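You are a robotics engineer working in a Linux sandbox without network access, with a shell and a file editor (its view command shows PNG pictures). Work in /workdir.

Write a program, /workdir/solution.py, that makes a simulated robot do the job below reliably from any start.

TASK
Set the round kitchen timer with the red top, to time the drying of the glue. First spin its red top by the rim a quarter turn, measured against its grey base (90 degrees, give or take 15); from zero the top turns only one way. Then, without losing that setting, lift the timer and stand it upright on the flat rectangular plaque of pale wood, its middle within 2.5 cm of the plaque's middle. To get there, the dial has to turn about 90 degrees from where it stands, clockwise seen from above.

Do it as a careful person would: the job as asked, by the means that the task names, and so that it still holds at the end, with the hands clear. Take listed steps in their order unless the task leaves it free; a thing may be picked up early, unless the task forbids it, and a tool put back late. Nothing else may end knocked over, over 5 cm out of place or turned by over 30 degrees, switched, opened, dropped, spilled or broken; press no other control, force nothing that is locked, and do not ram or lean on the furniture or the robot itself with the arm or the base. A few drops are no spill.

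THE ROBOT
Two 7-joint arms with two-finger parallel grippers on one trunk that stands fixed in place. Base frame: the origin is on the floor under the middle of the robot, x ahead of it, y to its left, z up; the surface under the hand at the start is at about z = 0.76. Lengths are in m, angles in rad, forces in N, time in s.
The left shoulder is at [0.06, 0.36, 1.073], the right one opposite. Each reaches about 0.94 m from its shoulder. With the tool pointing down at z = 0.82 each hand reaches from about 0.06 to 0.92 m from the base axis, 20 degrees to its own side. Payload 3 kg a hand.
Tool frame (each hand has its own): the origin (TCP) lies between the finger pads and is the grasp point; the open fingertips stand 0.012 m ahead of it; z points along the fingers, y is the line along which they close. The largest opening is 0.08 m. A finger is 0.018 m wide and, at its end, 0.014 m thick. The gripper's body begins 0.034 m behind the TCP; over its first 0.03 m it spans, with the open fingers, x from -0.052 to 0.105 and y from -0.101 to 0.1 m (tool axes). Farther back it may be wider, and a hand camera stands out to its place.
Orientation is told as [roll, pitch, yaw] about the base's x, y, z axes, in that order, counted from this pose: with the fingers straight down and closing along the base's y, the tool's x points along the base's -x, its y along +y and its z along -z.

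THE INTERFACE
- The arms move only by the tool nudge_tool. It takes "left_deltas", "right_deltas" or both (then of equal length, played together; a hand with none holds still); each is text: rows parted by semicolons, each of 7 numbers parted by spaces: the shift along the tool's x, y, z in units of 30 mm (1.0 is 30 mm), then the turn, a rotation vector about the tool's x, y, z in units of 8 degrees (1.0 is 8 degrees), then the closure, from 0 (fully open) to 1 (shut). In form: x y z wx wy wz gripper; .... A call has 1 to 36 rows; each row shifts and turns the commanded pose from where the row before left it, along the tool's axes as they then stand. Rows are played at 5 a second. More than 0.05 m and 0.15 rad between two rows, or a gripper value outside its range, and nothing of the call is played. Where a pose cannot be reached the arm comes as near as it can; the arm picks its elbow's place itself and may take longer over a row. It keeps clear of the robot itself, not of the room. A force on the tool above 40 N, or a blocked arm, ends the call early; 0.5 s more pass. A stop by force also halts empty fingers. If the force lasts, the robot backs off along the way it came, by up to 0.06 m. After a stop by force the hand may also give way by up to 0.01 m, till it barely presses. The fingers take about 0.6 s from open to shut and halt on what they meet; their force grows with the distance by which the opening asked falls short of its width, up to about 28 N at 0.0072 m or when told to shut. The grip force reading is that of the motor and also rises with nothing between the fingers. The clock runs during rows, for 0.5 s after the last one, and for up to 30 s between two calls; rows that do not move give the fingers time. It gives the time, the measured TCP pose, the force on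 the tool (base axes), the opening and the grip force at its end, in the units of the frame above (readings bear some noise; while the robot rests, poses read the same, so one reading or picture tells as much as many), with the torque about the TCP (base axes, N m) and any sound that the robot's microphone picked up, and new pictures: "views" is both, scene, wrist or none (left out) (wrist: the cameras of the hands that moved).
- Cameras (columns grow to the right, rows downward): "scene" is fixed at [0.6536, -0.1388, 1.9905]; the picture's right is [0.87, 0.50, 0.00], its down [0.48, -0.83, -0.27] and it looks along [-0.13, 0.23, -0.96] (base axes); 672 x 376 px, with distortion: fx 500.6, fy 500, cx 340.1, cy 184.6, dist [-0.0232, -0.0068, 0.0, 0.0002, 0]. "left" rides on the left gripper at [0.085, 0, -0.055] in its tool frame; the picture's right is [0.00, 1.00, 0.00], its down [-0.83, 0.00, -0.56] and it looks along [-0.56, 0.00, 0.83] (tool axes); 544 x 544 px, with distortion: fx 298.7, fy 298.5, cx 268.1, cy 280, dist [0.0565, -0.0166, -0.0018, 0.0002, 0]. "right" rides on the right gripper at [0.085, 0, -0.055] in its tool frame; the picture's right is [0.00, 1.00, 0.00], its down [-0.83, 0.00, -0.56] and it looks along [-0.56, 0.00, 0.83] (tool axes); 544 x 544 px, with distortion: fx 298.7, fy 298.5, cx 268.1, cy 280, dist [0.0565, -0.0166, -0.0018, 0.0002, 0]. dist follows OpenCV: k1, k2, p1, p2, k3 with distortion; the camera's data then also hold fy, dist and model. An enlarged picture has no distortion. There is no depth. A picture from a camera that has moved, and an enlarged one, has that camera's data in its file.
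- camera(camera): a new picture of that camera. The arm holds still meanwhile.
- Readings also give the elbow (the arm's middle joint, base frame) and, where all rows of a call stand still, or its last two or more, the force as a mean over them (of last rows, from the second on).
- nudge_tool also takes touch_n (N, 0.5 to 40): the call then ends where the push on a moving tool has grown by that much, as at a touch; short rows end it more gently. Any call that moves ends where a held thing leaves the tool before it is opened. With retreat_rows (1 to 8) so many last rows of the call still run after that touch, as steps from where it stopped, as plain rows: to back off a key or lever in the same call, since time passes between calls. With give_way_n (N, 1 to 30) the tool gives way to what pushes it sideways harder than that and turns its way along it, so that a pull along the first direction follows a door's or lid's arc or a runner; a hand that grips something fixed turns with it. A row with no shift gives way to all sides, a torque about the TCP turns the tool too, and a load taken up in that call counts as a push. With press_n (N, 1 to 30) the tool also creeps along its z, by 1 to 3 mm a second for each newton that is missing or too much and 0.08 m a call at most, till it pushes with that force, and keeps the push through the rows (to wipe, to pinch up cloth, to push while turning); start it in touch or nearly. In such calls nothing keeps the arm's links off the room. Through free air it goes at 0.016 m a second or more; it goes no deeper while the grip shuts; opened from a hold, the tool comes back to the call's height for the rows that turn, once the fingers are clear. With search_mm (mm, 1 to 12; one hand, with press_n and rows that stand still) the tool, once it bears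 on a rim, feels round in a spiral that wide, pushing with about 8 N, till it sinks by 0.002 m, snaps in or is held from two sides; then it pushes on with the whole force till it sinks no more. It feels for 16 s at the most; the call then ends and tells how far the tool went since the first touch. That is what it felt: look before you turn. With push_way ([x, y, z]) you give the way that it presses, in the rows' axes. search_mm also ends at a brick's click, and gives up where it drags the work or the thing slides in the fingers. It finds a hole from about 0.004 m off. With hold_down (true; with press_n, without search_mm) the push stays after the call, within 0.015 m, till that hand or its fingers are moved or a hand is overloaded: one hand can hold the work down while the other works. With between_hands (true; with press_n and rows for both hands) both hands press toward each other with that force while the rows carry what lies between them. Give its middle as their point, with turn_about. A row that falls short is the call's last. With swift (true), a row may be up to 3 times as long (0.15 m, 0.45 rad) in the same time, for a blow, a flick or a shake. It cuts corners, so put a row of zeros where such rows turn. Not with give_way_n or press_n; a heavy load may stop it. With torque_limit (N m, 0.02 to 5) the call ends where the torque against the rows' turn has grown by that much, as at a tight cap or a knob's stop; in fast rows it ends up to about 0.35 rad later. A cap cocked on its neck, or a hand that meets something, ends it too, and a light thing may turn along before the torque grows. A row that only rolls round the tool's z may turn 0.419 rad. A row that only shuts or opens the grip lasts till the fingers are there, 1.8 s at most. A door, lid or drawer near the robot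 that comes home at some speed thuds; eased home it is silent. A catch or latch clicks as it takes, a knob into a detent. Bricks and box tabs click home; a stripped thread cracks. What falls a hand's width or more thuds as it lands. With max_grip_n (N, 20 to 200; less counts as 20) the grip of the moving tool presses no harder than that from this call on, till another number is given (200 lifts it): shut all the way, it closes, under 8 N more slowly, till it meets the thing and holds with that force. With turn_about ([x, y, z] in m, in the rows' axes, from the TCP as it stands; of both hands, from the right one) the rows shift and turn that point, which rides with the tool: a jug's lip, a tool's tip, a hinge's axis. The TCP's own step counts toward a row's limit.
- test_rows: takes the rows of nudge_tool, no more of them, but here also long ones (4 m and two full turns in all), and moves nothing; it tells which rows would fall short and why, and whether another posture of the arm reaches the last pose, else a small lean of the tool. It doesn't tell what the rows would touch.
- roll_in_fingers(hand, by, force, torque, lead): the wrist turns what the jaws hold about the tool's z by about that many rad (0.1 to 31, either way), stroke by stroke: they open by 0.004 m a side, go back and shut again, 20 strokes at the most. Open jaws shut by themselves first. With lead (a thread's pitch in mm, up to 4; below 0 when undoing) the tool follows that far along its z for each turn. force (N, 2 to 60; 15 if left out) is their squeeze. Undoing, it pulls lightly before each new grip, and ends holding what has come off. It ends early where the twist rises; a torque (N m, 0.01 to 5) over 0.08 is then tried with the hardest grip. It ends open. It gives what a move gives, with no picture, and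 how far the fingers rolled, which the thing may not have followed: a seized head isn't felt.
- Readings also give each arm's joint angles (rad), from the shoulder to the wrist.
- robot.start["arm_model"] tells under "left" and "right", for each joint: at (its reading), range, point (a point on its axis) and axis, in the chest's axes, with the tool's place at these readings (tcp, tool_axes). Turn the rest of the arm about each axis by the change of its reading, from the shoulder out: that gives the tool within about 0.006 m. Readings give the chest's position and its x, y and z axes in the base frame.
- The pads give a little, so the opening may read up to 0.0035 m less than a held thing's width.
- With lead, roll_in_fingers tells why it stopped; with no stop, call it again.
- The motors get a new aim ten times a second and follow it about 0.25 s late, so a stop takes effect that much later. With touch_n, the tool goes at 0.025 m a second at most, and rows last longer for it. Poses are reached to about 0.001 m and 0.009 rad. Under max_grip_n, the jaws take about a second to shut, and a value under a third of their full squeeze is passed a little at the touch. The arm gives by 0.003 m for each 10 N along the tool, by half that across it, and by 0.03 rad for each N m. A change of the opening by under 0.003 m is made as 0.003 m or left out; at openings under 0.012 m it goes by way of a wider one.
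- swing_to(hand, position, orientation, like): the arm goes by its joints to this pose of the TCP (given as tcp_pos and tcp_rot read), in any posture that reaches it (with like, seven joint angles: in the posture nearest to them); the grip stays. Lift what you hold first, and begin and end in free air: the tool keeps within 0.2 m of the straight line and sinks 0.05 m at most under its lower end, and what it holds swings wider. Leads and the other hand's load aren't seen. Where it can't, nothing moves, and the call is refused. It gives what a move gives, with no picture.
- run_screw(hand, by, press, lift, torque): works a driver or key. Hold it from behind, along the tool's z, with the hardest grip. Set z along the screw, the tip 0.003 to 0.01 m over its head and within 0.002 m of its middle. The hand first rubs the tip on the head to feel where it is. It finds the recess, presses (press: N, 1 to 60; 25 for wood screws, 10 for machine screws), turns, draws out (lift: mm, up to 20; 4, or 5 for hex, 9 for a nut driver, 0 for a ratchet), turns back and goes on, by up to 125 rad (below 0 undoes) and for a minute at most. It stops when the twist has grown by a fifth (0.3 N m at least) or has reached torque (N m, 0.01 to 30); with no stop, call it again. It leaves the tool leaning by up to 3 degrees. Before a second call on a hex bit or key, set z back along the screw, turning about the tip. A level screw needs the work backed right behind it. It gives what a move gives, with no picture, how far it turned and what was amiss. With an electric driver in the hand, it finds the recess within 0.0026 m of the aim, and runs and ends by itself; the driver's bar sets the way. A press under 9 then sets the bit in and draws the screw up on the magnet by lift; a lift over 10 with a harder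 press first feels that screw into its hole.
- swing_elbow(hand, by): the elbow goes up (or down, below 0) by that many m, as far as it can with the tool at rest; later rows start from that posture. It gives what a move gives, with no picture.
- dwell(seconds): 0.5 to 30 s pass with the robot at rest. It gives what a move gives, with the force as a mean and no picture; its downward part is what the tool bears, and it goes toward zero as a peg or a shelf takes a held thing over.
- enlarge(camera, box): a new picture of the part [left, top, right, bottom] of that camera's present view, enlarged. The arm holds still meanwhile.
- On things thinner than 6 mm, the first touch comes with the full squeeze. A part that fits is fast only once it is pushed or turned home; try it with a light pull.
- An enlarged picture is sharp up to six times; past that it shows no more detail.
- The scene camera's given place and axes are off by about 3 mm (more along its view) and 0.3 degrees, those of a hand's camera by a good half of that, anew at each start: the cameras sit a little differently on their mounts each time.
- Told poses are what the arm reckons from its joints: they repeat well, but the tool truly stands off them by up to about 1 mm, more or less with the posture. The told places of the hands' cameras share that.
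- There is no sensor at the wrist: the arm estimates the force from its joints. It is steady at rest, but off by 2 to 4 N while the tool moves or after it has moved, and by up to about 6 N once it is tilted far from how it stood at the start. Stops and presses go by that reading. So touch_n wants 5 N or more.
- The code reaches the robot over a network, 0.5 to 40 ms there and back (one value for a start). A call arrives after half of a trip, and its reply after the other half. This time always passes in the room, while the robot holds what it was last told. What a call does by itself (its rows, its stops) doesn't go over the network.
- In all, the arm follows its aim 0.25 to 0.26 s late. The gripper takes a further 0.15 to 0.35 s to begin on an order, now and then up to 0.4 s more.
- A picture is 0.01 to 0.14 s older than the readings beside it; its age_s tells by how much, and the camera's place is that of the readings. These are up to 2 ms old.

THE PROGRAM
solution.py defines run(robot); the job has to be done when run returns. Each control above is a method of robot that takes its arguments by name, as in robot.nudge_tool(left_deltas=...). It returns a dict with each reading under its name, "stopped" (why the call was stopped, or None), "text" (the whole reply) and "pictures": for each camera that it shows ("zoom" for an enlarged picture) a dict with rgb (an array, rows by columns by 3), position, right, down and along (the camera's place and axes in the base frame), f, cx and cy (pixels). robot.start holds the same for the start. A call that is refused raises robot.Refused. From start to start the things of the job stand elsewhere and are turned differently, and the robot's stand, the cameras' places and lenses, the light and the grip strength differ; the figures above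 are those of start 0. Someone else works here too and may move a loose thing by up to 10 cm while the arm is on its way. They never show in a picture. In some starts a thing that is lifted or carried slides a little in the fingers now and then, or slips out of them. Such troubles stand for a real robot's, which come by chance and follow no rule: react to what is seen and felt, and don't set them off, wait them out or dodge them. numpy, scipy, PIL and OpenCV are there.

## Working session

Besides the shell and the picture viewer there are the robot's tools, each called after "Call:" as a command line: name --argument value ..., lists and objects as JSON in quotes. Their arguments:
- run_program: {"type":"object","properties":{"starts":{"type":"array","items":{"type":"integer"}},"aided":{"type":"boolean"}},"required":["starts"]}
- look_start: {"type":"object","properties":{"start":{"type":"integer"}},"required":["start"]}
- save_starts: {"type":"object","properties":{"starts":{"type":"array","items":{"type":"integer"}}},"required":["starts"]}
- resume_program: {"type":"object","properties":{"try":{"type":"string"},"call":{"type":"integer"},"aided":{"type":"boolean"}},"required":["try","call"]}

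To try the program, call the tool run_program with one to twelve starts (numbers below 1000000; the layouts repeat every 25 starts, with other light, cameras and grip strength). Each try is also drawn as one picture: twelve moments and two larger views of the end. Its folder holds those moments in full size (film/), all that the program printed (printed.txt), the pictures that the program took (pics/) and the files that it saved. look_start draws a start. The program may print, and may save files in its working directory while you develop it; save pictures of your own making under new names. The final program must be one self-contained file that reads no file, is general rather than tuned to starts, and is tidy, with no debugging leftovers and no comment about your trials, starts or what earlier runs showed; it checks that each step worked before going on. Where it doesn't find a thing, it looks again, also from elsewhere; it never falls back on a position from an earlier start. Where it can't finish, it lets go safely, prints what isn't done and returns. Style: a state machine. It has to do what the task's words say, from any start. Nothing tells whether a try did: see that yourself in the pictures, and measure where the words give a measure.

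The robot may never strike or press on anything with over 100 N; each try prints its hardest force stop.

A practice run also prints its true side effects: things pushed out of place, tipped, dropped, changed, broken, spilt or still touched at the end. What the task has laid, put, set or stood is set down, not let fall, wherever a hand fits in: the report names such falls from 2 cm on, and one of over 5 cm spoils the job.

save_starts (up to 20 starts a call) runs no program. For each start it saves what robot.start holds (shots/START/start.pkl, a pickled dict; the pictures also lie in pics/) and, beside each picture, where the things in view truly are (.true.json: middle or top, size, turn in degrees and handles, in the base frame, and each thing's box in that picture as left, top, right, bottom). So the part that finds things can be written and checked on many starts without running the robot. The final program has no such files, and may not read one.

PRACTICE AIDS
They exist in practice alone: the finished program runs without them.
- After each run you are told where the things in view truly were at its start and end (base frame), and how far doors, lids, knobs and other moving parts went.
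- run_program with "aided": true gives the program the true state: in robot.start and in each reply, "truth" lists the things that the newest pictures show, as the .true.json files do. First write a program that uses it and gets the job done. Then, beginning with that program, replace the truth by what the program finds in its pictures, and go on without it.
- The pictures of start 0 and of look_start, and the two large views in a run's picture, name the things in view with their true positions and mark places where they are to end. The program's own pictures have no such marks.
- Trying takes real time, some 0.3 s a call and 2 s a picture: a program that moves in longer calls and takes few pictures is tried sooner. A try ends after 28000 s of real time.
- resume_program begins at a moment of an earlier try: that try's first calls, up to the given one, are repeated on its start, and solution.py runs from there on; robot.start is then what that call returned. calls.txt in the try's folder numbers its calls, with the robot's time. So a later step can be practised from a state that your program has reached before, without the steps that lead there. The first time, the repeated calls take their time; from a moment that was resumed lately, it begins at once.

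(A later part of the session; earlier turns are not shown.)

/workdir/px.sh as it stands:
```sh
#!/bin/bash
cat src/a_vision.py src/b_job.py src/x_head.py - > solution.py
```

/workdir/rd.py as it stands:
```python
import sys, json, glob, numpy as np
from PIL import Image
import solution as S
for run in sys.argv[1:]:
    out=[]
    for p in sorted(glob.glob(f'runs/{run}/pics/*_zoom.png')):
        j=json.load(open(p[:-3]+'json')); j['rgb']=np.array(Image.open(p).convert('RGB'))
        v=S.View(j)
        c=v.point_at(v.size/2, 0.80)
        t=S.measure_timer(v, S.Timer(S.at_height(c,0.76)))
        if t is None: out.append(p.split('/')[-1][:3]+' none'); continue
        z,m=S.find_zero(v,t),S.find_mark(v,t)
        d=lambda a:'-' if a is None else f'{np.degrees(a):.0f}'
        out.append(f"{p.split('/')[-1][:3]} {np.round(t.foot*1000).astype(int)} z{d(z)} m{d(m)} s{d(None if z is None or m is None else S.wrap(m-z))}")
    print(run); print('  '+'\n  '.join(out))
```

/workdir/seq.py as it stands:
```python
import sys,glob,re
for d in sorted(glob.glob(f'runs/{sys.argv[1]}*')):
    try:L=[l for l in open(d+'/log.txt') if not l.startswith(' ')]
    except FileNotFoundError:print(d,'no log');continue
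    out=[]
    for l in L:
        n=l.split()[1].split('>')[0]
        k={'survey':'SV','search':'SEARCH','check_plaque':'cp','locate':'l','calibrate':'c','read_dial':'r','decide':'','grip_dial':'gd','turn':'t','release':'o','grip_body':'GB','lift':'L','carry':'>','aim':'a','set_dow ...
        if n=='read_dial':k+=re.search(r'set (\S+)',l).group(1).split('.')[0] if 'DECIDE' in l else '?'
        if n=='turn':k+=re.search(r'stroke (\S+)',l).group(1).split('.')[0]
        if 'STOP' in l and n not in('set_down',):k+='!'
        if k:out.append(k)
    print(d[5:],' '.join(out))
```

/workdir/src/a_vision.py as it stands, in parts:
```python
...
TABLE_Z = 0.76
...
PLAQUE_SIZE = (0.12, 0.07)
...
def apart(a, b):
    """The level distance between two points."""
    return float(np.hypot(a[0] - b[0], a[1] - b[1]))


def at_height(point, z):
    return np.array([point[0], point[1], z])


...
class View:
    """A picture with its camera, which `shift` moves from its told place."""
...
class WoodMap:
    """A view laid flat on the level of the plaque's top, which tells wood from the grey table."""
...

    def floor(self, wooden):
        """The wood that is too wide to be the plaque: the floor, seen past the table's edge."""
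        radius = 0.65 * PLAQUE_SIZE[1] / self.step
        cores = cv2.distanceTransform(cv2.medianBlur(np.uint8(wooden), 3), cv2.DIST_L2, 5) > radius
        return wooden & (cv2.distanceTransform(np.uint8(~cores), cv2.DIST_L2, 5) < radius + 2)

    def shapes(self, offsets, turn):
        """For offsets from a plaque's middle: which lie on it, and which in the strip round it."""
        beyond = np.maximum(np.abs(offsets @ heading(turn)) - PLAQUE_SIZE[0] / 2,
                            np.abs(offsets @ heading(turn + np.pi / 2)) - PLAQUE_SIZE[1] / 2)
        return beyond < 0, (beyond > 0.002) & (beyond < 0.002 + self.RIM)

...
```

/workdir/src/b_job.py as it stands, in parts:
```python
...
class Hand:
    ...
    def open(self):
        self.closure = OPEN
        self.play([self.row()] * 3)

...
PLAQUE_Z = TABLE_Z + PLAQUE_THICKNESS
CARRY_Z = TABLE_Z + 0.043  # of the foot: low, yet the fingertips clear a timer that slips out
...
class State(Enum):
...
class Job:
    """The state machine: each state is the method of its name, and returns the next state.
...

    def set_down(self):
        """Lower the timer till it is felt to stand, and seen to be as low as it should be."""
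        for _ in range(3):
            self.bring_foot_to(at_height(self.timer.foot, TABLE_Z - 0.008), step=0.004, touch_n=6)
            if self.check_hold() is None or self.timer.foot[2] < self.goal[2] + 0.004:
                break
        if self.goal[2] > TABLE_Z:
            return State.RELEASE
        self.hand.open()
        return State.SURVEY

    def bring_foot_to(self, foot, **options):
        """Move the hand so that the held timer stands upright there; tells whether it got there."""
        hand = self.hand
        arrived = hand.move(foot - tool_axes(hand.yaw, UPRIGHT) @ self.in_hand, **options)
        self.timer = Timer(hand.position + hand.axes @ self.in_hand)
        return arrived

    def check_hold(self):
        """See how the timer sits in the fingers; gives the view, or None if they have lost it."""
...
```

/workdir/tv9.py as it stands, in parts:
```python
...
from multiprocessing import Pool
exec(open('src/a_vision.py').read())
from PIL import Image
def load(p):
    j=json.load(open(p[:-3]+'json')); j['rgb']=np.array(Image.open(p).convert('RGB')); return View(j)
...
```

```bash
cd /workdir && python3 rd.py 024_start307 024_start310 024_start304 024_start303 025_start324 | grep -v ' m- ' ; python3 rd.py 024_start310 | tr '\n' ';'
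```

```text
024_start307
  026 [531 218 760] z-122 m-122 s0
  045 [533 217 760] z137 m-130 s93
  062 [532 218 760] z138 m-131 s91
  080 [531 218 760] z139 m-132 s89
  098 [531 216 760] z139 m-133 s87
  126 [629 -48 769] z141 m-133 s86
024_start310
  023 [461 212 759] z125 m124 s-0
  042 [462 214 759] z22 m120 s98
  068 [535  80 759] z24 m120 s96
  086 [537  81 759] z25 m119 s94
  104 [539  81 759] z29 m120 s91
  130 [ 648 -142  768] z31 m119 s88
024_start304
  028 [496 123 757] z66 m66 s0
  048 [498 127 757] z-35 m60 s95
  066 [500 133 757] z-24 m65 s88
  093 [ 543 -100  767] z-21 m65 s86
024_start303
  010 [422 138 761] z138 m137 s-0
  026 [423 136 761] z137 m137 s0
  045 [425 139 761] z35 m131 s96
  063 [428 136 761] z39 m133 s94
  092 [ 579 -125  769] z41 m133 s92
025_start324
  022 [357  62 762] z97 m97 s1
  042 [358  63 762] z-4 m96 s100
  065 [396  13 762] z-9 m89 s98
  092 [ 505 -129  771] z-7 m89 s95
024_start310;  010 [461 212 759] z124 m- s-;  013 [462 212 759] z124 m- s-;  016 [462 212 759] z124 m- s-;  019 [462 212 759] z124 m- s-;  023 [461 212 759] z125 m124 s-0;  036 [462 214 759] z22 m- s-;  038 [462 214 759] z22 m- s-;  042 [462 214 759] z22 m120 s98;  059 [536  79 760] z23 m- s-;  062 [536  80 759] z23 m- s-;  064 [535  80 759] z23 m- s-;  068 [535  80 759] z24 m120 s96;  080 [537  80 759] z25 m- s-;  082 [537  80 759] z25 m- s-;  086 [537  81 759] z25 m119 s94;  098 [540  81 759] z29 m- s-;  100 [540  81 759] z29 m- s-;  104 [539  81 759] z29 m120 s91;  124 [ 648 -142  768] z30 m- s-;  127 [ 648 -142  768] z30 m- s-;  130 [ 648 -142  768] z31 m119 s88;
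```

```bash
cd /workdir && for s in 307 310; do echo $s; awk 'NR>=32{printf "%s:%s%s ", $1, $2, substr($4,1,1)}' runs/024_start$s/calls.txt; echo; done; grep -h -E "stopped in row" runs/01[1-4]_*/log.txt | grep -v "touch" | cut -c1-260 | head -20; ls runs/024_start307/film
```

```text
307
32:38.4c 33:38.4e 34:38.5c 35:38.5e 36:42.5n 37:42.5c 38:42.5e 39:45.5n 40:48.6n 41:48.7c 42:50.2n 43:51.5n 44:53.5n 45:54.6n 46:55.5n 47:55.5c 48:55.6e 49:55.6c 50:55.7e 51:58.6n 52:58.7c 53:58.7e 54:61.7n 55:64.8n 56:64.8c 57:66.9n 58:68.1n 59:70.2n 60:71.3n 61:72.3n 62:72.3c 63:72.3e 64:72.4c 65:72.4e 66:75.4n 67:75.4c 68:75.5e 69:78.4n 70:81.5n 71:81.6c 72:83.1n 73:84.2n 74:86.2n 75:87.3n 76:88.2n 77:88.3c 78:88.3e 79:88.3c 80:88.4e 81:91.3n 82:91.4c 83:91.4e 84:94.4n 85:97.5n 86:97.5c 87:99.2n 88:100.6n 89:100.6c 90:102.2n 91:102.2c 92:103.7n 93:103.8c 94:105.3n 95:105.3c 96:105.4c 97:108.3n 98:108.3c 99:109.8n 100:111.2n 101:112.1n 102:112.1c 103:112.2e 104:112.2c 105:112.2e 106:115.2n 107:115.2c 108:115.3e 109:117.0n 110:120.0n 111:120.0c 
310
32:40.8e 33:42.9n 34:43.0c 35:43.0e 36:48.6n 37:51.8n 38:51.8c 39:53.9n 40:55.2n 41:55.2c 42:57.0n 43:57.0c 44:58.6n 45:60.7n 46:61.9n 47:62.8n 48:62.8c 49:62.9e 50:64.0n 51:64.1c 52:64.1e 53:64.2c 54:64.2e 55:70.0n 56:70.1c 57:70.1e 58:75.9n 59:79.1n 60:79.1c 61:80.7n 62:82.0n 63:83.3n 64:84.5n 65:85.4n 66:85.5c 67:85.5e 68:85.6c 69:85.6e 70:91.4n 71:91.4c 72:91.5e 73:97.3n 74:100.3n 75:100.4c 76:101.9n 77:103.2n 78:105.3n 79:106.5n 80:107.4n 81:107.4c 82:107.5e 83:107.5c 84:107.6e 85:113.4n 86:113.4c 87:113.5e 88:119.2n 89:122.4n 90:122.5c 91:124.0n 92:125.4n 93:125.4c 94:127.2n 95:127.2c 96:129.1n 97:129.2c 98:129.2c 99:132.0n 100:132.0c 101:133.6n 102:134.9n 103:135.9n 104:135.9c 105:136.0e 106:136.0c 107:136.1e 108:142.0n 109:142.1c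 110:142.1e 111:143.9n 112:149.8n 113:149.9c 
    189.3 n6 {} [436.5 -28.9 825. ] rot[-0.001, -0.002, 2.532] F[0.7, -1.7, 1.4] g32.3 0.1 stopped in row 6 (right hand): the held thing left the tool; the commanded pose is now the measured one
    119.5 n4 {} [474.8  27.9 834.5] rot[-0.003, -0.002, 2.327] F[1.7, -0.9, 4.5] g0.0 30.4 stopped in row 4 (right hand): the held thing left the tool; the commanded pose is now the measured one
    50.5 n3 {} [406.3 188.4 834.6] rot[0.002, -0.009, 0.558] F[-2.6, -1.6, 1.6] g0.0 30.4 stopped in row 3 (right hand): the held thing left the tool; the commanded pose is now the measured one
    77.1 n5 {} [524.8 -36.8 834.5] rot[0.01, -0.011, 0.56] F[-1.1, -0.8, 3.5] g0.0 34.0 stopped in row 4 (right hand): the held thing left the tool; the commanded pose is now the measured one
    99.1 n4 {} [544.  -65.4 834.3] rot[0.007, -0.01, 0.565] F[-1.1, -0.5, 7.0] g0.0 31.1 stopped in row 4 (right hand): the held thing left the tool; the commanded pose is now the measured one
    53.4 n4 {} [501.7 -24.4 838.2] rot[0.002, 0.002, 2.318] F[-0.6, 1.9, -0.4] g29.9 0.0 stopped in row 4 (right hand): the held thing left the tool; the commanded pose is now the measured one
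    52.5 n4 {} [452.4 252.  837.6] rot[-0.003, 0.0, 0.557] F[-1.9, -1.5, -1.4] g51.5 0.0 stopped in row 4 (right hand): the held thing left the tool; the commanded pose is now the measured one
    71.4 n6 {} [514.1  64.9 865.7] rot[-0.002, -0.002, 0.558] F[-0.3, -0.5, -1.0] g43.7 0.0 stopped in row 6 (right hand): the held thing left the tool; the commanded pose is now the measured one
    87.5 n4 {} [505.3  97.8 837.9] rot[0.0, 0.004, 0.559] F[-3.1, -1.5, 0.0] g30.5 0.1 stopped in row 4 (right hand): the held thing left the tool; the commanded pose is now the measured one
    106.1 n6 {} [542.  -14.1 866.1] rot[0.002, -0.002, 0.557] F[-1.5, -0.1, 0.0] g31.8 0.1 stopped in row 6 (right hand): the held thing left the tool; the commanded pose is now the measured one
    30.6 n11 {'press_n': 20.0} [497.4 305.7 812.6] rot[-0.004, -0.003, 0.457] F[-0.3, -1.6, -0.9] g61.0 39.4 stopped in row 8 (left hand): the force on the tool passed its limit at 40 N (the readings are from after the stop); the commanded pose is now the meas
    29.9 n11 {'press_n': 20.0} [461.2 142.2 812.8] rot[0.004, -0.005, 0.183] F[-0.6, 0.5, -0.2] g60.7 44.1 stopped in row 8 (left hand): the force on the tool passed its limit at 40 N (the readings are from after the stop); the commanded pose is now the measur
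    74.9 n5 {} [ 604.5 -144.   838.5] rot[-0.005, 0.0, 0.263] F[-0.5, -0.6, -1.2] g32.8 0.0 stopped in row 5 (right hand): the held thing left the tool; the commanded pose is now the measured one
    97.2 n4 {} [598.4 -87.4 838.6] rot[-0.002, -0.002, 0.259] F[0.3, -1.0, -0.6] g51.5 0.0 stopped in row 4 (right hand): the held thing left the tool; the commanded pose is now the measured one
00_0s.png
01_6s.png
02_18s.png
03_30s.png
04_42s.png
05_55s.png
06_62s.png
07_72s.png
08_84s.png
09_97s.png
10_110s.png
11_120s.png
```

```bash
cd /workdir && python3 - <<'E'
p='src/a_vision.py'
s=open(p).read()
old=s[s.index('    def floor(self, wooden):'):s.index('    def shapes(self')]
new='''    def floor(self, wooden):
        """The wood that is too wide to be the plaque: the floor, seen past the table's edge.

        Width is measured with a square, which stays out of a plaque that juts over that edge.
        """
        half = 0.65 * PLAQUE_SIZE[1] / self.step
        cores = cv2.distanceTransform(cv2.medianBlur(np.uint8(wooden), 3), cv2.DIST_C, 3) > half
        return wooden & (cv2.distanceTransform(np.uint8(~cores), cv2.DIST_C, 3) < half + 2)

'''
s=s.replace(old,new)
open(p,'w').write(s)
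p='src/b_job.py'
s=open(p).read()
old=s[s.index('    def set_down(self):'):s.index('    def bring_foot_to')]
new='''    def set_down(self):
        """Lower the timer till it is felt to stand, and seen to be as low as it should be."""
        for_plaque = self.goal[2] > TABLE_Z
        for _ in range(3):
            no_touch = self.bring_foot_to(at_height(self.timer.foot, TABLE_Z - 0.008), step=0.004, touch_n=6)
            if no_touch and for_plaque:  # nothing bears it here
                self.bring_foot_to(at_height(self.timer.foot, CARRY_Z), step=0.015)
                self.goal = self.table_spot
                return State.CARRY
            if self.check_hold() is None or self.timer.foot[2] < self.goal[2] + 0.004:
                break
        if for_plaque:
            return State.RELEASE
        self.hand.open()
        return State.SURVEY

'''
s=s.replace(old,new)
open(p,'w').write(s)
E
cat > src/y_void.py <<'E'


_st = {}
_aim0 = Job.aim
def _aim(self):
    if not _st.get('done') and apart(self.plaque.middle, (0.426, -0.049)) < 0.02:
        _st['done'] = 1
        self.goal = np.array([0.31, -0.05, PLAQUE_Z])
        self.bring_foot_to(at_height(self.goal, CARRY_Z), step=0.025)
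        return State.SET_DOWN
    return _aim0(self)
Job.aim = _aim
E
cat src/a_vision.py src/b_job.py src/y_void.py src/z_dev.py > solution.py
```

```text
(no output)
```

Call:
run_program --starts '[311,300,100,50,25,213]' --aided false

```text
start 311: the program ran to its end; ended at 102 s after 100 calls; force stops 0; side effects: none; picture: runs/026_start311/film.png
truly, at the start (base frame, m): dial middle [0.46, 0.143, 0.808], turned to 0.0 degrees (shut 0.0, open 355.0); kitchen timer middle [0.46, 0.143, 0.777], turned -164.0 degrees; wooden plaque middle [0.426, -0.049, 0.764], turned -88.0 degrees; sanding block middle [0.78, -0.23, 0.775], turned 0.0 degrees; wooden craft stick middle [0.71, 0.055, 0.761], turned -4.0 degrees; glass mixing mat middle [0.713, 0.218, 0.762], turned -90.0 degrees; low spacer block middle [0.713, 0.351, 0.768], turned -97.0 degrees; large wooden heart middle [0.859, -0.01, 0.761], turned -85.0 degrees
truly, at the end (base frame, m): dial middle [0.426, -0.049, 0.817], turned to 93.9 degrees (shut 0.0, open 355.0); kitchen timer middle [0.426, -0.049, 0.786], turned -180.0 degrees; wooden plaque middle [0.426, -0.049, 0.764], turned -88.0 degrees; wooden craft stick middle [0.71, 0.055, 0.761], turned -4.0 degrees; glass mixing mat middle [0.713, 0.218, 0.762], turned -90.0 degrees; sanding block middle [0.78, -0.23, 0.775], turned 0.0 degrees
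truly, parts that move: dial turns from 0 (shut) to 355 (open) degrees: 0 at the start, 0 to 100.3 on the way, 93.9 at the end
Done: the dial reads 94 degrees, and the timer stands 2 mm from the middle of the plaque.

start 300: the program ran to its end; ended at 81 s after 77 calls; force stops 0; side effects: none; picture: runs/026_start300/film.png
truly, at the start (base frame, m): dial middle [0.581, 0.292, 0.808], turned to 0.0 degrees (shut 0.0, open 355.0); kitchen timer middle [0.581, 0.292, 0.777], turned -124.0 degrees; wooden plaque middle [0.465, -0.042, 0.764], turned 173.0 degrees; wooden craft stick middle [0.76, 0.105, 0.761], turned -4.0 degrees; low spacer block middle [0.763, 0.401, 0.768], turned -97.0 degrees; glass mixing mat middle [0.763, 0.268, 0.762], turned -90.0 degrees
truly, at the end (base frame, m): dial middle [0.465, -0.041, 0.817], turned to 95.1 degrees (shut 0.0, open 355.0); kitchen timer middle [0.465, -0.041, 0.786], turned -149.0 degrees; wooden plaque middle [0.465, -0.042, 0.764], turned 173.0 degrees; wooden craft stick middle [0.76, 0.105, 0.761], turned -4.0 degrees; sanding block middle [0.83, -0.18, 0.775], turned 0.0 degrees
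truly, parts that move: dial turns from 0 (shut) to 355 (open) degrees: 0 at the start, 0 to 97.3 on the way, 95.1 at the end
Done: the dial reads 95 degrees, and the timer stands 2 mm from the middle of the plaque.

start 100: the program ran to its end; ended at 60 s after 57 calls; force stops 0; side effects: none; picture: runs/026_start100/film.png
truly, at the start (base frame, m): dial middle [0.581, 0.292, 0.808], turned to 0.0 degrees (shut 0.0, open 355.0); kitchen timer middle [0.581, 0.292, 0.777], turned -124.0 degrees; wooden plaque middle [0.465, -0.042, 0.764], turned 173.0 degrees; sanding block middle [0.83, -0.18, 0.775], turned 0.0 degrees; wooden craft stick middle [0.76, 0.105, 0.761], turned -4.0 degrees; large wooden heart middle [0.909, 0.04, 0.761], turned -85.0 degrees; art brush middle [0.97, -0.106, 0.765], turned 0.0 degrees; art brush middle [0.97, -0.078, 0.765], turned 0.0 degrees; art brush middle [0.97, -0.05, 0.765], turned 0.0 degrees; sponge middle [1.0, -0.185, 0.776]; low spacer block middle [0.763, 0.401, 0.768], turned -97.0 degrees
truly, at the end (base frame, m): dial middle [0.464, -0.04, 0.817], turned to 91.8 degrees (shut 0.0, open 355.0); kitchen timer middle [0.464, -0.04, 0.786], turned -133.0 degrees; wooden plaque middle [0.466, -0.043, 0.764], turned 173.0 degrees; wooden craft stick middle [0.76, 0.105, 0.761], turned -4.0 degrees
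truly, parts that move: dial turns from 0 (shut) to 355 (open) degrees: 0 at the start, 0 to 93.8 on the way, 91.8 at the end
Done: the dial reads 92 degrees, and the timer stands 4 mm from the middle of the plaque.

start 50: the program ran to its end; ended at 60 s after 57 calls; force stops 0; side effects: none; picture: runs/026_start50/film.png
truly, at the start (base frame, m): dial middle [0.581, 0.292, 0.808], turned to 0.0 degrees (shut 0.0, open 355.0); kitchen timer middle [0.581, 0.292, 0.777], turned -124.0 degrees; wooden plaque middle [0.465, -0.042, 0.764], turned 173.0 degrees; low spacer block middle [0.763, 0.401, 0.768], turned -97.0 degrees; wooden craft stick middle [0.76, 0.105, 0.761], turned -4.0 degrees; glass mixing mat middle [0.763, 0.268, 0.762], turned -90.0 degrees; vintage label card middle [0.82, 0.462, 0.76], turned -91.0 degrees; sanding block middle [0.83, -0.18, 0.775], turned 0.0 degrees; coral ranunculus middle [0.856, 0.505, 0.777], turned -90.0 degrees
truly, at the end (base frame, m): dial middle [0.465, -0.043, 0.817], turned to 92.3 degrees (shut 0.0, open 355.0); kitchen timer middle [0.465, -0.043, 0.786], turned -133.0 degrees; wooden plaque middle [0.466, -0.042, 0.764], turned 173.0 degrees; wooden craft stick middle [0.76, 0.105, 0.761], turned -4.0 degrees; sanding block middle [0.83, -0.18, 0.775], turned 0.0 degrees
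truly, parts that move: dial turns from 0 (shut) to 355 (open) degrees: 0 at the start, 0 to 94.3 on the way, 92.3 at the end
Done: the dial reads 93 degrees, and the timer stands 2 mm from the middle of the plaque.

start 25: the program ran to its end; ended at 76 s after 75 calls; force stops 0; side effects: none; picture: runs/026_start25/film.png
truly, at the start (base frame, m): dial middle [0.581, 0.292, 0.808], turned to 0.0 degrees (shut 0.0, open 355.0); kitchen timer middle [0.581, 0.292, 0.777], turned -124.0 degrees; wooden plaque middle [0.465, -0.042, 0.764], turned 173.0 degrees; wooden craft stick middle [0.76, 0.105, 0.761], turned -4.0 degrees; low spacer block middle [0.763, 0.401, 0.768], turned -97.0 degrees; sanding block middle [0.83, -0.18, 0.775], turned 0.0 degrees; glass mixing mat middle [0.763, 0.268, 0.762], turned -90.0 degrees; large wooden heart middle [0.909, 0.04, 0.761], turned -85.0 degrees; vintage label card middle [0.82, 0.462, 0.76], turned -91.0 degrees; art brush middle [0.97, -0.05, 0.765], turned 0.0 degrees; art brush middle [0.97, -0.078, 0.765], turned 0.0 degrees; art brush middle [0.97, -0.106, 0.765], turned 0.0 degrees; coral ranunculus middle [0.856, 0.505, 0.777], turned -90.0 degrees; white daisy middle [0.867, 0.475, 0.769], turned -90.0 degrees; pen cap middle [0.944, 0.16, 0.765], turned -180.0 degrees
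truly, at the end (base frame, m): dial middle [0.465, -0.041, 0.817], turned to 90.4 degrees (shut 0.0, open 355.0); kitchen timer middle [0.465, -0.041, 0.786], turned -134.0 degrees; wooden plaque middle [0.466, -0.043, 0.764], turned 173.0 degrees; wooden craft stick middle [0.76, 0.105, 0.761], turned -4.0 degrees
truly, parts that move: dial turns from 0 (shut) to 355 (open) degrees: 0 at the start, 0 to 92.4 on the way, 90.4 at the end
Done: the dial reads 90 degrees, and the timer stands 1 mm from the middle of the plaque.

start 213: the program ran to its end; ended at 112 s after 106 calls; force stops 0; side effects: none; picture: runs/026_start213/film.png
truly, at the start (base frame, m): dial middle [0.487, 0.284, 0.808], turned to 0.0 degrees (shut 0.0, open 355.0); kitchen timer middle [0.487, 0.284, 0.777], turned 162.0 degrees; wooden plaque middle [0.426, -0.028, 0.764], turned 124.0 degrees; wooden craft stick middle [0.71, 0.055, 0.761], turned -4.0 degrees; glass mixing mat middle [0.713, 0.218, 0.762], turned -90.0 degrees; sanding block middle [0.78, -0.23, 0.775], turned 0.0 degrees; large wooden heart middle [0.859, -0.01, 0.761], turned -85.0 degrees; pen cap middle [0.894, 0.11, 0.765], turned -180.0 degrees; low spacer block middle [0.713, 0.351, 0.768], turned -97.0 degrees
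truly, at the end (base frame, m): dial middle [0.423, -0.028, 0.817], turned to 87.3 degrees (shut 0.0, open 355.0); kitchen timer middle [0.423, -0.028, 0.786], turned 158.0 degrees; wooden plaque middle [0.427, -0.029, 0.764], turned 124.0 degrees; wooden craft stick middle [0.71, 0.055, 0.761], turned -4.0 degrees; glass mixing mat middle [0.713, 0.218, 0.762], turned -90.0 degrees
truly, parts that move: dial turns from 0 (shut) to 355 (open) degrees: 0 at the start, 0 to 102 on the way, 87.3 at the end
Done: the dial reads 88 degrees, and the timer stands 3 mm from the middle of the plaque.
```

```bash
cd /workdir && python3 seq.py 026; for d in runs/026_*; do echo $d; grep -h -E "survey>|check_plaque>|aim>|verify>|set_down>" $d/log.txt | cut -c1-140; done; python3 - <<'E'
import pickle,glob
exec(open('src/a_vision.py').read())
for f in sorted(glob.glob('runs/026_start*/fp*.pkl')):
    vd,last,lf,r=pickle.load(open(f,'rb'));v=View.__new__(View);v.__dict__=vd
    if r is None: print(f,None); continue
    w=WoodMap(v,last['middle'],(0.22,0.22),0.002); i,rim=w.shapes(w.grid-r['middle'],r['turn'])
    print(f[5:],lf,f"framed {w.framed[i].mean():.2f} seen {w.seen[i].mean():.2f} rim {w.framed[rim].mean():.2f} q {r['quality']:.2f}")
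E
```

```text
026_start100 SV cp l c l r0 gd t102 o l r93 GB L > > > > a d o l r91 v
026_start213 SV cp l c l r0 gd t103 o l r101 gd t-6 o l r94 GB L! >! o l r92 GB L! >! o l r89 GB L > > > > a d o l r88 v
026_start25 SV cp l c l r-0 gd o l l r0 gd t103 o l r92 GB L > > > > > a d o l r90 v
026_start300 SV cp l l c l r0 gd t102 o l r81 gd t21 o l r96 GB L > > > > a d o l r95 v
026_start311 SV cp l l l c l r0 gd t103 o l r99 GB L > > > > a d > > > > d SV cp l r95 GB L > > > > a d o l r94 v
026_start50 SV cp l c l r0 gd t102 o l r93 GB L > > > > a d o l r92 v
runs/026_start100
1.9 survey>CHECK_PLAQUE l [ 330  500 1100] y-0.80 g79.9 T[573.3 291.5 760. ] 0 C[([0.46, -0.04], 0.93)]
9.2 check_plaque>LOCATE l [450 -25 959] y-0.78 g79.9 T[573.3 291.5 760. ] 0 P[464. -40.] q0.84
49.9 aim>SET_DOWN l [464 -41 837] y-0.14 g61.7 T[464.8 -39.4 802.5] 0 P[464. -42.] q0.99
52.7 set_down>RELEASE l [464 -41 804] y-0.14 g61.7 T[464.7 -39.7 768.8] 0 STOP row 11 (left hand): the force on the tool changed by as muc
59.6 verify>DONE l [445 -37 960] y-0.14 g79.7 T[464.2 -39.9 768.8] 0 P[464. -44.] q0.98
runs/026_start213
1.9 survey>CHECK_PLAQUE l [ 330  500 1100] y-0.80 g80.1 T[483.5 288.2 760. ] 0 C[([0.43, -0.02], 0.89)]
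10.1 check_plaque>LOCATE l [412 -10 958] y-0.81 g80.1 T[483.5 288.2 760. ] 0 P[424. -28.] q0.87
98.4 aim>SET_DOWN l [423 -29 838] y-0.96 g61.6 T[424.5 -28.7 802.6] 0 P[426. -26.] q0.91
101.2 set_down>RELEASE l [424 -28 804] y-0.96 g61.6 T[424.3 -28.5 768.6] 0 STOP row 11 (left hand): the force on the tool changed by as muc
111.8 verify>DONE l [413 -12 960] y-0.96 g79.8 T[424.  -28.1 768.9] 0 P[426. -26.] q0.87
runs/026_start25
2.1 survey>CHECK_PLAQUE l [ 330  500 1100] y-0.80 g80.0 T[578.2 293.3 760. ] 0 C[([0.47, -0.04], 0.93)]
9.7 check_plaque>LOCATE l [451 -25 958] y-0.78 g80.0 T[578.2 293.3 760. ] 0 P[464. -40.] q0.83
65.8 aim>SET_DOWN l [464 -41 839] y-0.15 g61.7 T[464.8 -40.5 804.3] 0 P[464. -42.] q0.98
68.8 set_down>RELEASE l [464 -41 804] y-0.15 g61.7 T[464.7 -40.9 768.8] 0 STOP row 12 (left hand): the force on the tool changed by as muc
75.5 verify>DONE l [444 -38 960] y-0.14 g79.7 T[464.1 -40.7 768.3] 0 P[464. -42.] q0.97
runs/026_start300
2.0 survey>CHECK_PLAQUE l [ 329  500 1100] y-0.80 g79.9 T[582.2 291.  760. ] 0 C[([0.47, -0.04], 0.88)]
9.6 check_plaque>LOCATE l [455 -31 962] y-0.78 g79.9 T[582.2 291.  760. ] 0 P[464. -42.] q0.83
67.4 aim>SET_DOWN l [464 -41 839] y-0.11 g61.6 T[464.3 -41.3 803.4] 0 P[464. -44.] q0.98
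70.3 set_down>RELEASE l [464 -42 804] y-0.11 g61.6 T[464.9 -42.8 768.3] 0 STOP row 11 (left hand): the force on the tool changed by as muc
80.7 verify>DONE l [445 -39 960] y-0.16 g79.7 T[463.9 -42.3 768.5] 0 P[464. -44.] q0.97
runs/026_start311
2.1 survey>CHECK_PLAQUE l [ 330  500 1100] y-0.80 g79.9 T[463.6 148.  760. ] 0 C[([0.43, -0.04], 0.95)]
9.1 check_plaque>LOCATE l [415 -29 959] y-0.83 g79.9 T[463.6 148.  760. ] 0 P[424. -48.] q0.93
53.2 aim>SET_DOWN l [311 -49 838] y-1.57 g61.6 T[310.4 -49.4 803.5] 0 P[424. -48.] q0.93
58.0 set_down>CARRY l [310 -50 838] y-1.57 g61.6 T[309.8 -50.  803.4] 0
67.6 set_down>SURVEY l [412 216 794] y-1.56 g79.7 T[412.8 215.1 759.2] 0
72.7 survey>CHECK_PLAQUE l [ 330  500 1102] y-0.80 g79.7 T[415.6 220.1 760. ] 0 C[([0.43, -0.04], 0.95)]
77.5 check_plaque>LOCATE l [415 -30 959] y-0.83 g79.7 T[415.6 220.1 760. ] 0 P[426. -48.] q0.95
92.7 aim>SET_DOWN l [426 -48 839] y-1.52 g61.6 T[426.6 -48.6 803. ] 0 P[426. -46.] q0.98
95.5 set_down>RELEASE l [426 -48 805] y-1.52 g61.3 T[426.3 -48.5 768.3] 0 STOP row 11 (left hand): the force on the tool changed by as muc
102.2 verify>DONE l [427 -28 959] y-1.57 g79.9 T[426.6 -47.9 768.6] 0 P[426. -46.] q0.99
runs/026_start50
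2.1 survey>CHECK_PLAQUE l [ 329  500 1100] y-0.80 g79.9 T[579.2 294.1 760. ] 0 C[([0.47, -0.04], 0.91)]
9.4 check_plaque>LOCATE l [454 -22 959] y-0.78 g79.9 T[579.2 294.1 760. ] 0 P[464. -42.] q0.83
50.7 aim>SET_DOWN l [464 -43 839] y-0.14 g61.7 T[464.2 -42.4 803.5] 0 P[462. -42.] q0.97
53.5 set_down>RELEASE l [464 -43 803] y-0.14 g61.6 T[463.7 -42.7 768.3] 0 STOP row 11 (left hand): the force on the tool changed by as muc
60.2 verify>DONE l [445 -40 960] y-0.14 g79.7 T[463.9 -42.8 768.5] 0 P[462. -42.] q0.97
026_start100/fp0.pkl 0.7 framed 0.90 seen 0.90 rim 0.81 q 0.84
026_start100/fp1.pkl 0.35 framed 0.92 seen 0.35 rim 0.75 q 0.99
026_start100/fp2.pkl 0.7 framed 0.92 seen 0.20 rim 0.78 q 0.98
026_start213/fp0.pkl 0.7 framed 1.00 seen 1.00 rim 0.97 q 0.87
026_start213/fp1.pkl 0.35 framed 0.98 seen 0.42 rim 0.91 q 0.91
026_start213/fp2.pkl 0.7 framed 1.00 seen 0.28 rim 0.96 q 0.87
026_start25/fp0.pkl 0.7 framed 0.91 seen 0.91 rim 0.82 q 0.83
026_start25/fp1.pkl 0.35 framed 0.92 seen 0.36 rim 0.75 q 0.98
026_start25/fp2.pkl 0.7 framed 0.93 seen 0.19 rim 0.79 q 0.97
026_start300/fp0.pkl 0.7 framed 0.89 seen 0.89 rim 0.81 q 0.83
026_start300/fp1.pkl 0.35 framed 0.93 seen 0.36 rim 0.75 q 0.98
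026_start300/fp2.pkl 0.7 framed 0.91 seen 0.18 rim 0.77 q 0.97
026_start311/fp0.pkl 0.7 framed 1.00 seen 1.00 rim 1.00 q 0.93
026_start311/fp1.pkl 0.7 framed 1.00 seen 1.00 rim 1.00 q 0.95
026_start311/fp2.pkl 0.35 framed 1.00 seen 0.44 rim 1.00 q 0.98
026_start311/fp3.pkl 0.7 framed 1.00 seen 0.28 rim 1.00 q 0.99
026_start50/fp0.pkl 0.7 framed 0.90 seen 0.90 rim 0.81 q 0.83
026_start50/fp1.pkl 0.35 framed 0.93 seen 0.38 rim 0.75 q 0.97
026_start50/fp2.pkl 0.7 framed 0.90 seen 0.19 rim 0.78 q 0.97
```

```bash
cd /workdir && cat src/a_vision.py src/b_job.py > solution.py && cp solution.py final_v3.py && md5sum solution.py && diff final_v2.py solution.py
```

```text
7a5fa44a2259738288e4b0535a2b51aa  solution.py
357,360c357,363
<         """The wood that is too wide to be the plaque: the floor, seen past the table's edge."""
<         radius = 0.65 * PLAQUE_SIZE[1] / self.step
<         cores = cv2.distanceTransform(cv2.medianBlur(np.uint8(wooden), 3), cv2.DIST_L2, 5) > radius
<         return wooden & (cv2.distanceTransform(np.uint8(~cores), cv2.DIST_L2, 5) < radius + 2)
---
>         """The wood that is too wide to be the plaque: the floor, seen past the table's edge.
> 
>         Width is measured with a square, which stays out of a plaque that juts over that edge.
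>         """
>         half = 0.65 * PLAQUE_SIZE[1] / self.step
>         cores = cv2.distanceTransform(cv2.medianBlur(np.uint8(wooden), 3), cv2.DIST_C, 3) > half
>         return wooden & (cv2.distanceTransform(np.uint8(~cores), cv2.DIST_C, 3) < half + 2)
878a882
>         for_plaque = self.goal[2] > TABLE_Z
880c884,888
<             self.bring_foot_to(at_height(self.timer.foot, TABLE_Z - 0.008), step=0.004, touch_n=6)
---
>             no_touch = self.bring_foot_to(at_height(self.timer.foot, TABLE_Z - 0.008), step=0.004, touch_n=6)
>             if no_touch and for_plaque:  # nothing bears it here
>                 self.bring_foot_to(at_height(self.timer.foot, CARRY_Z), step=0.015)
>                 self.goal = self.table_spot
>                 return State.CARRY
883c891
<         if self.goal[2] > TABLE_Z:
---
>         if for_plaque:
```

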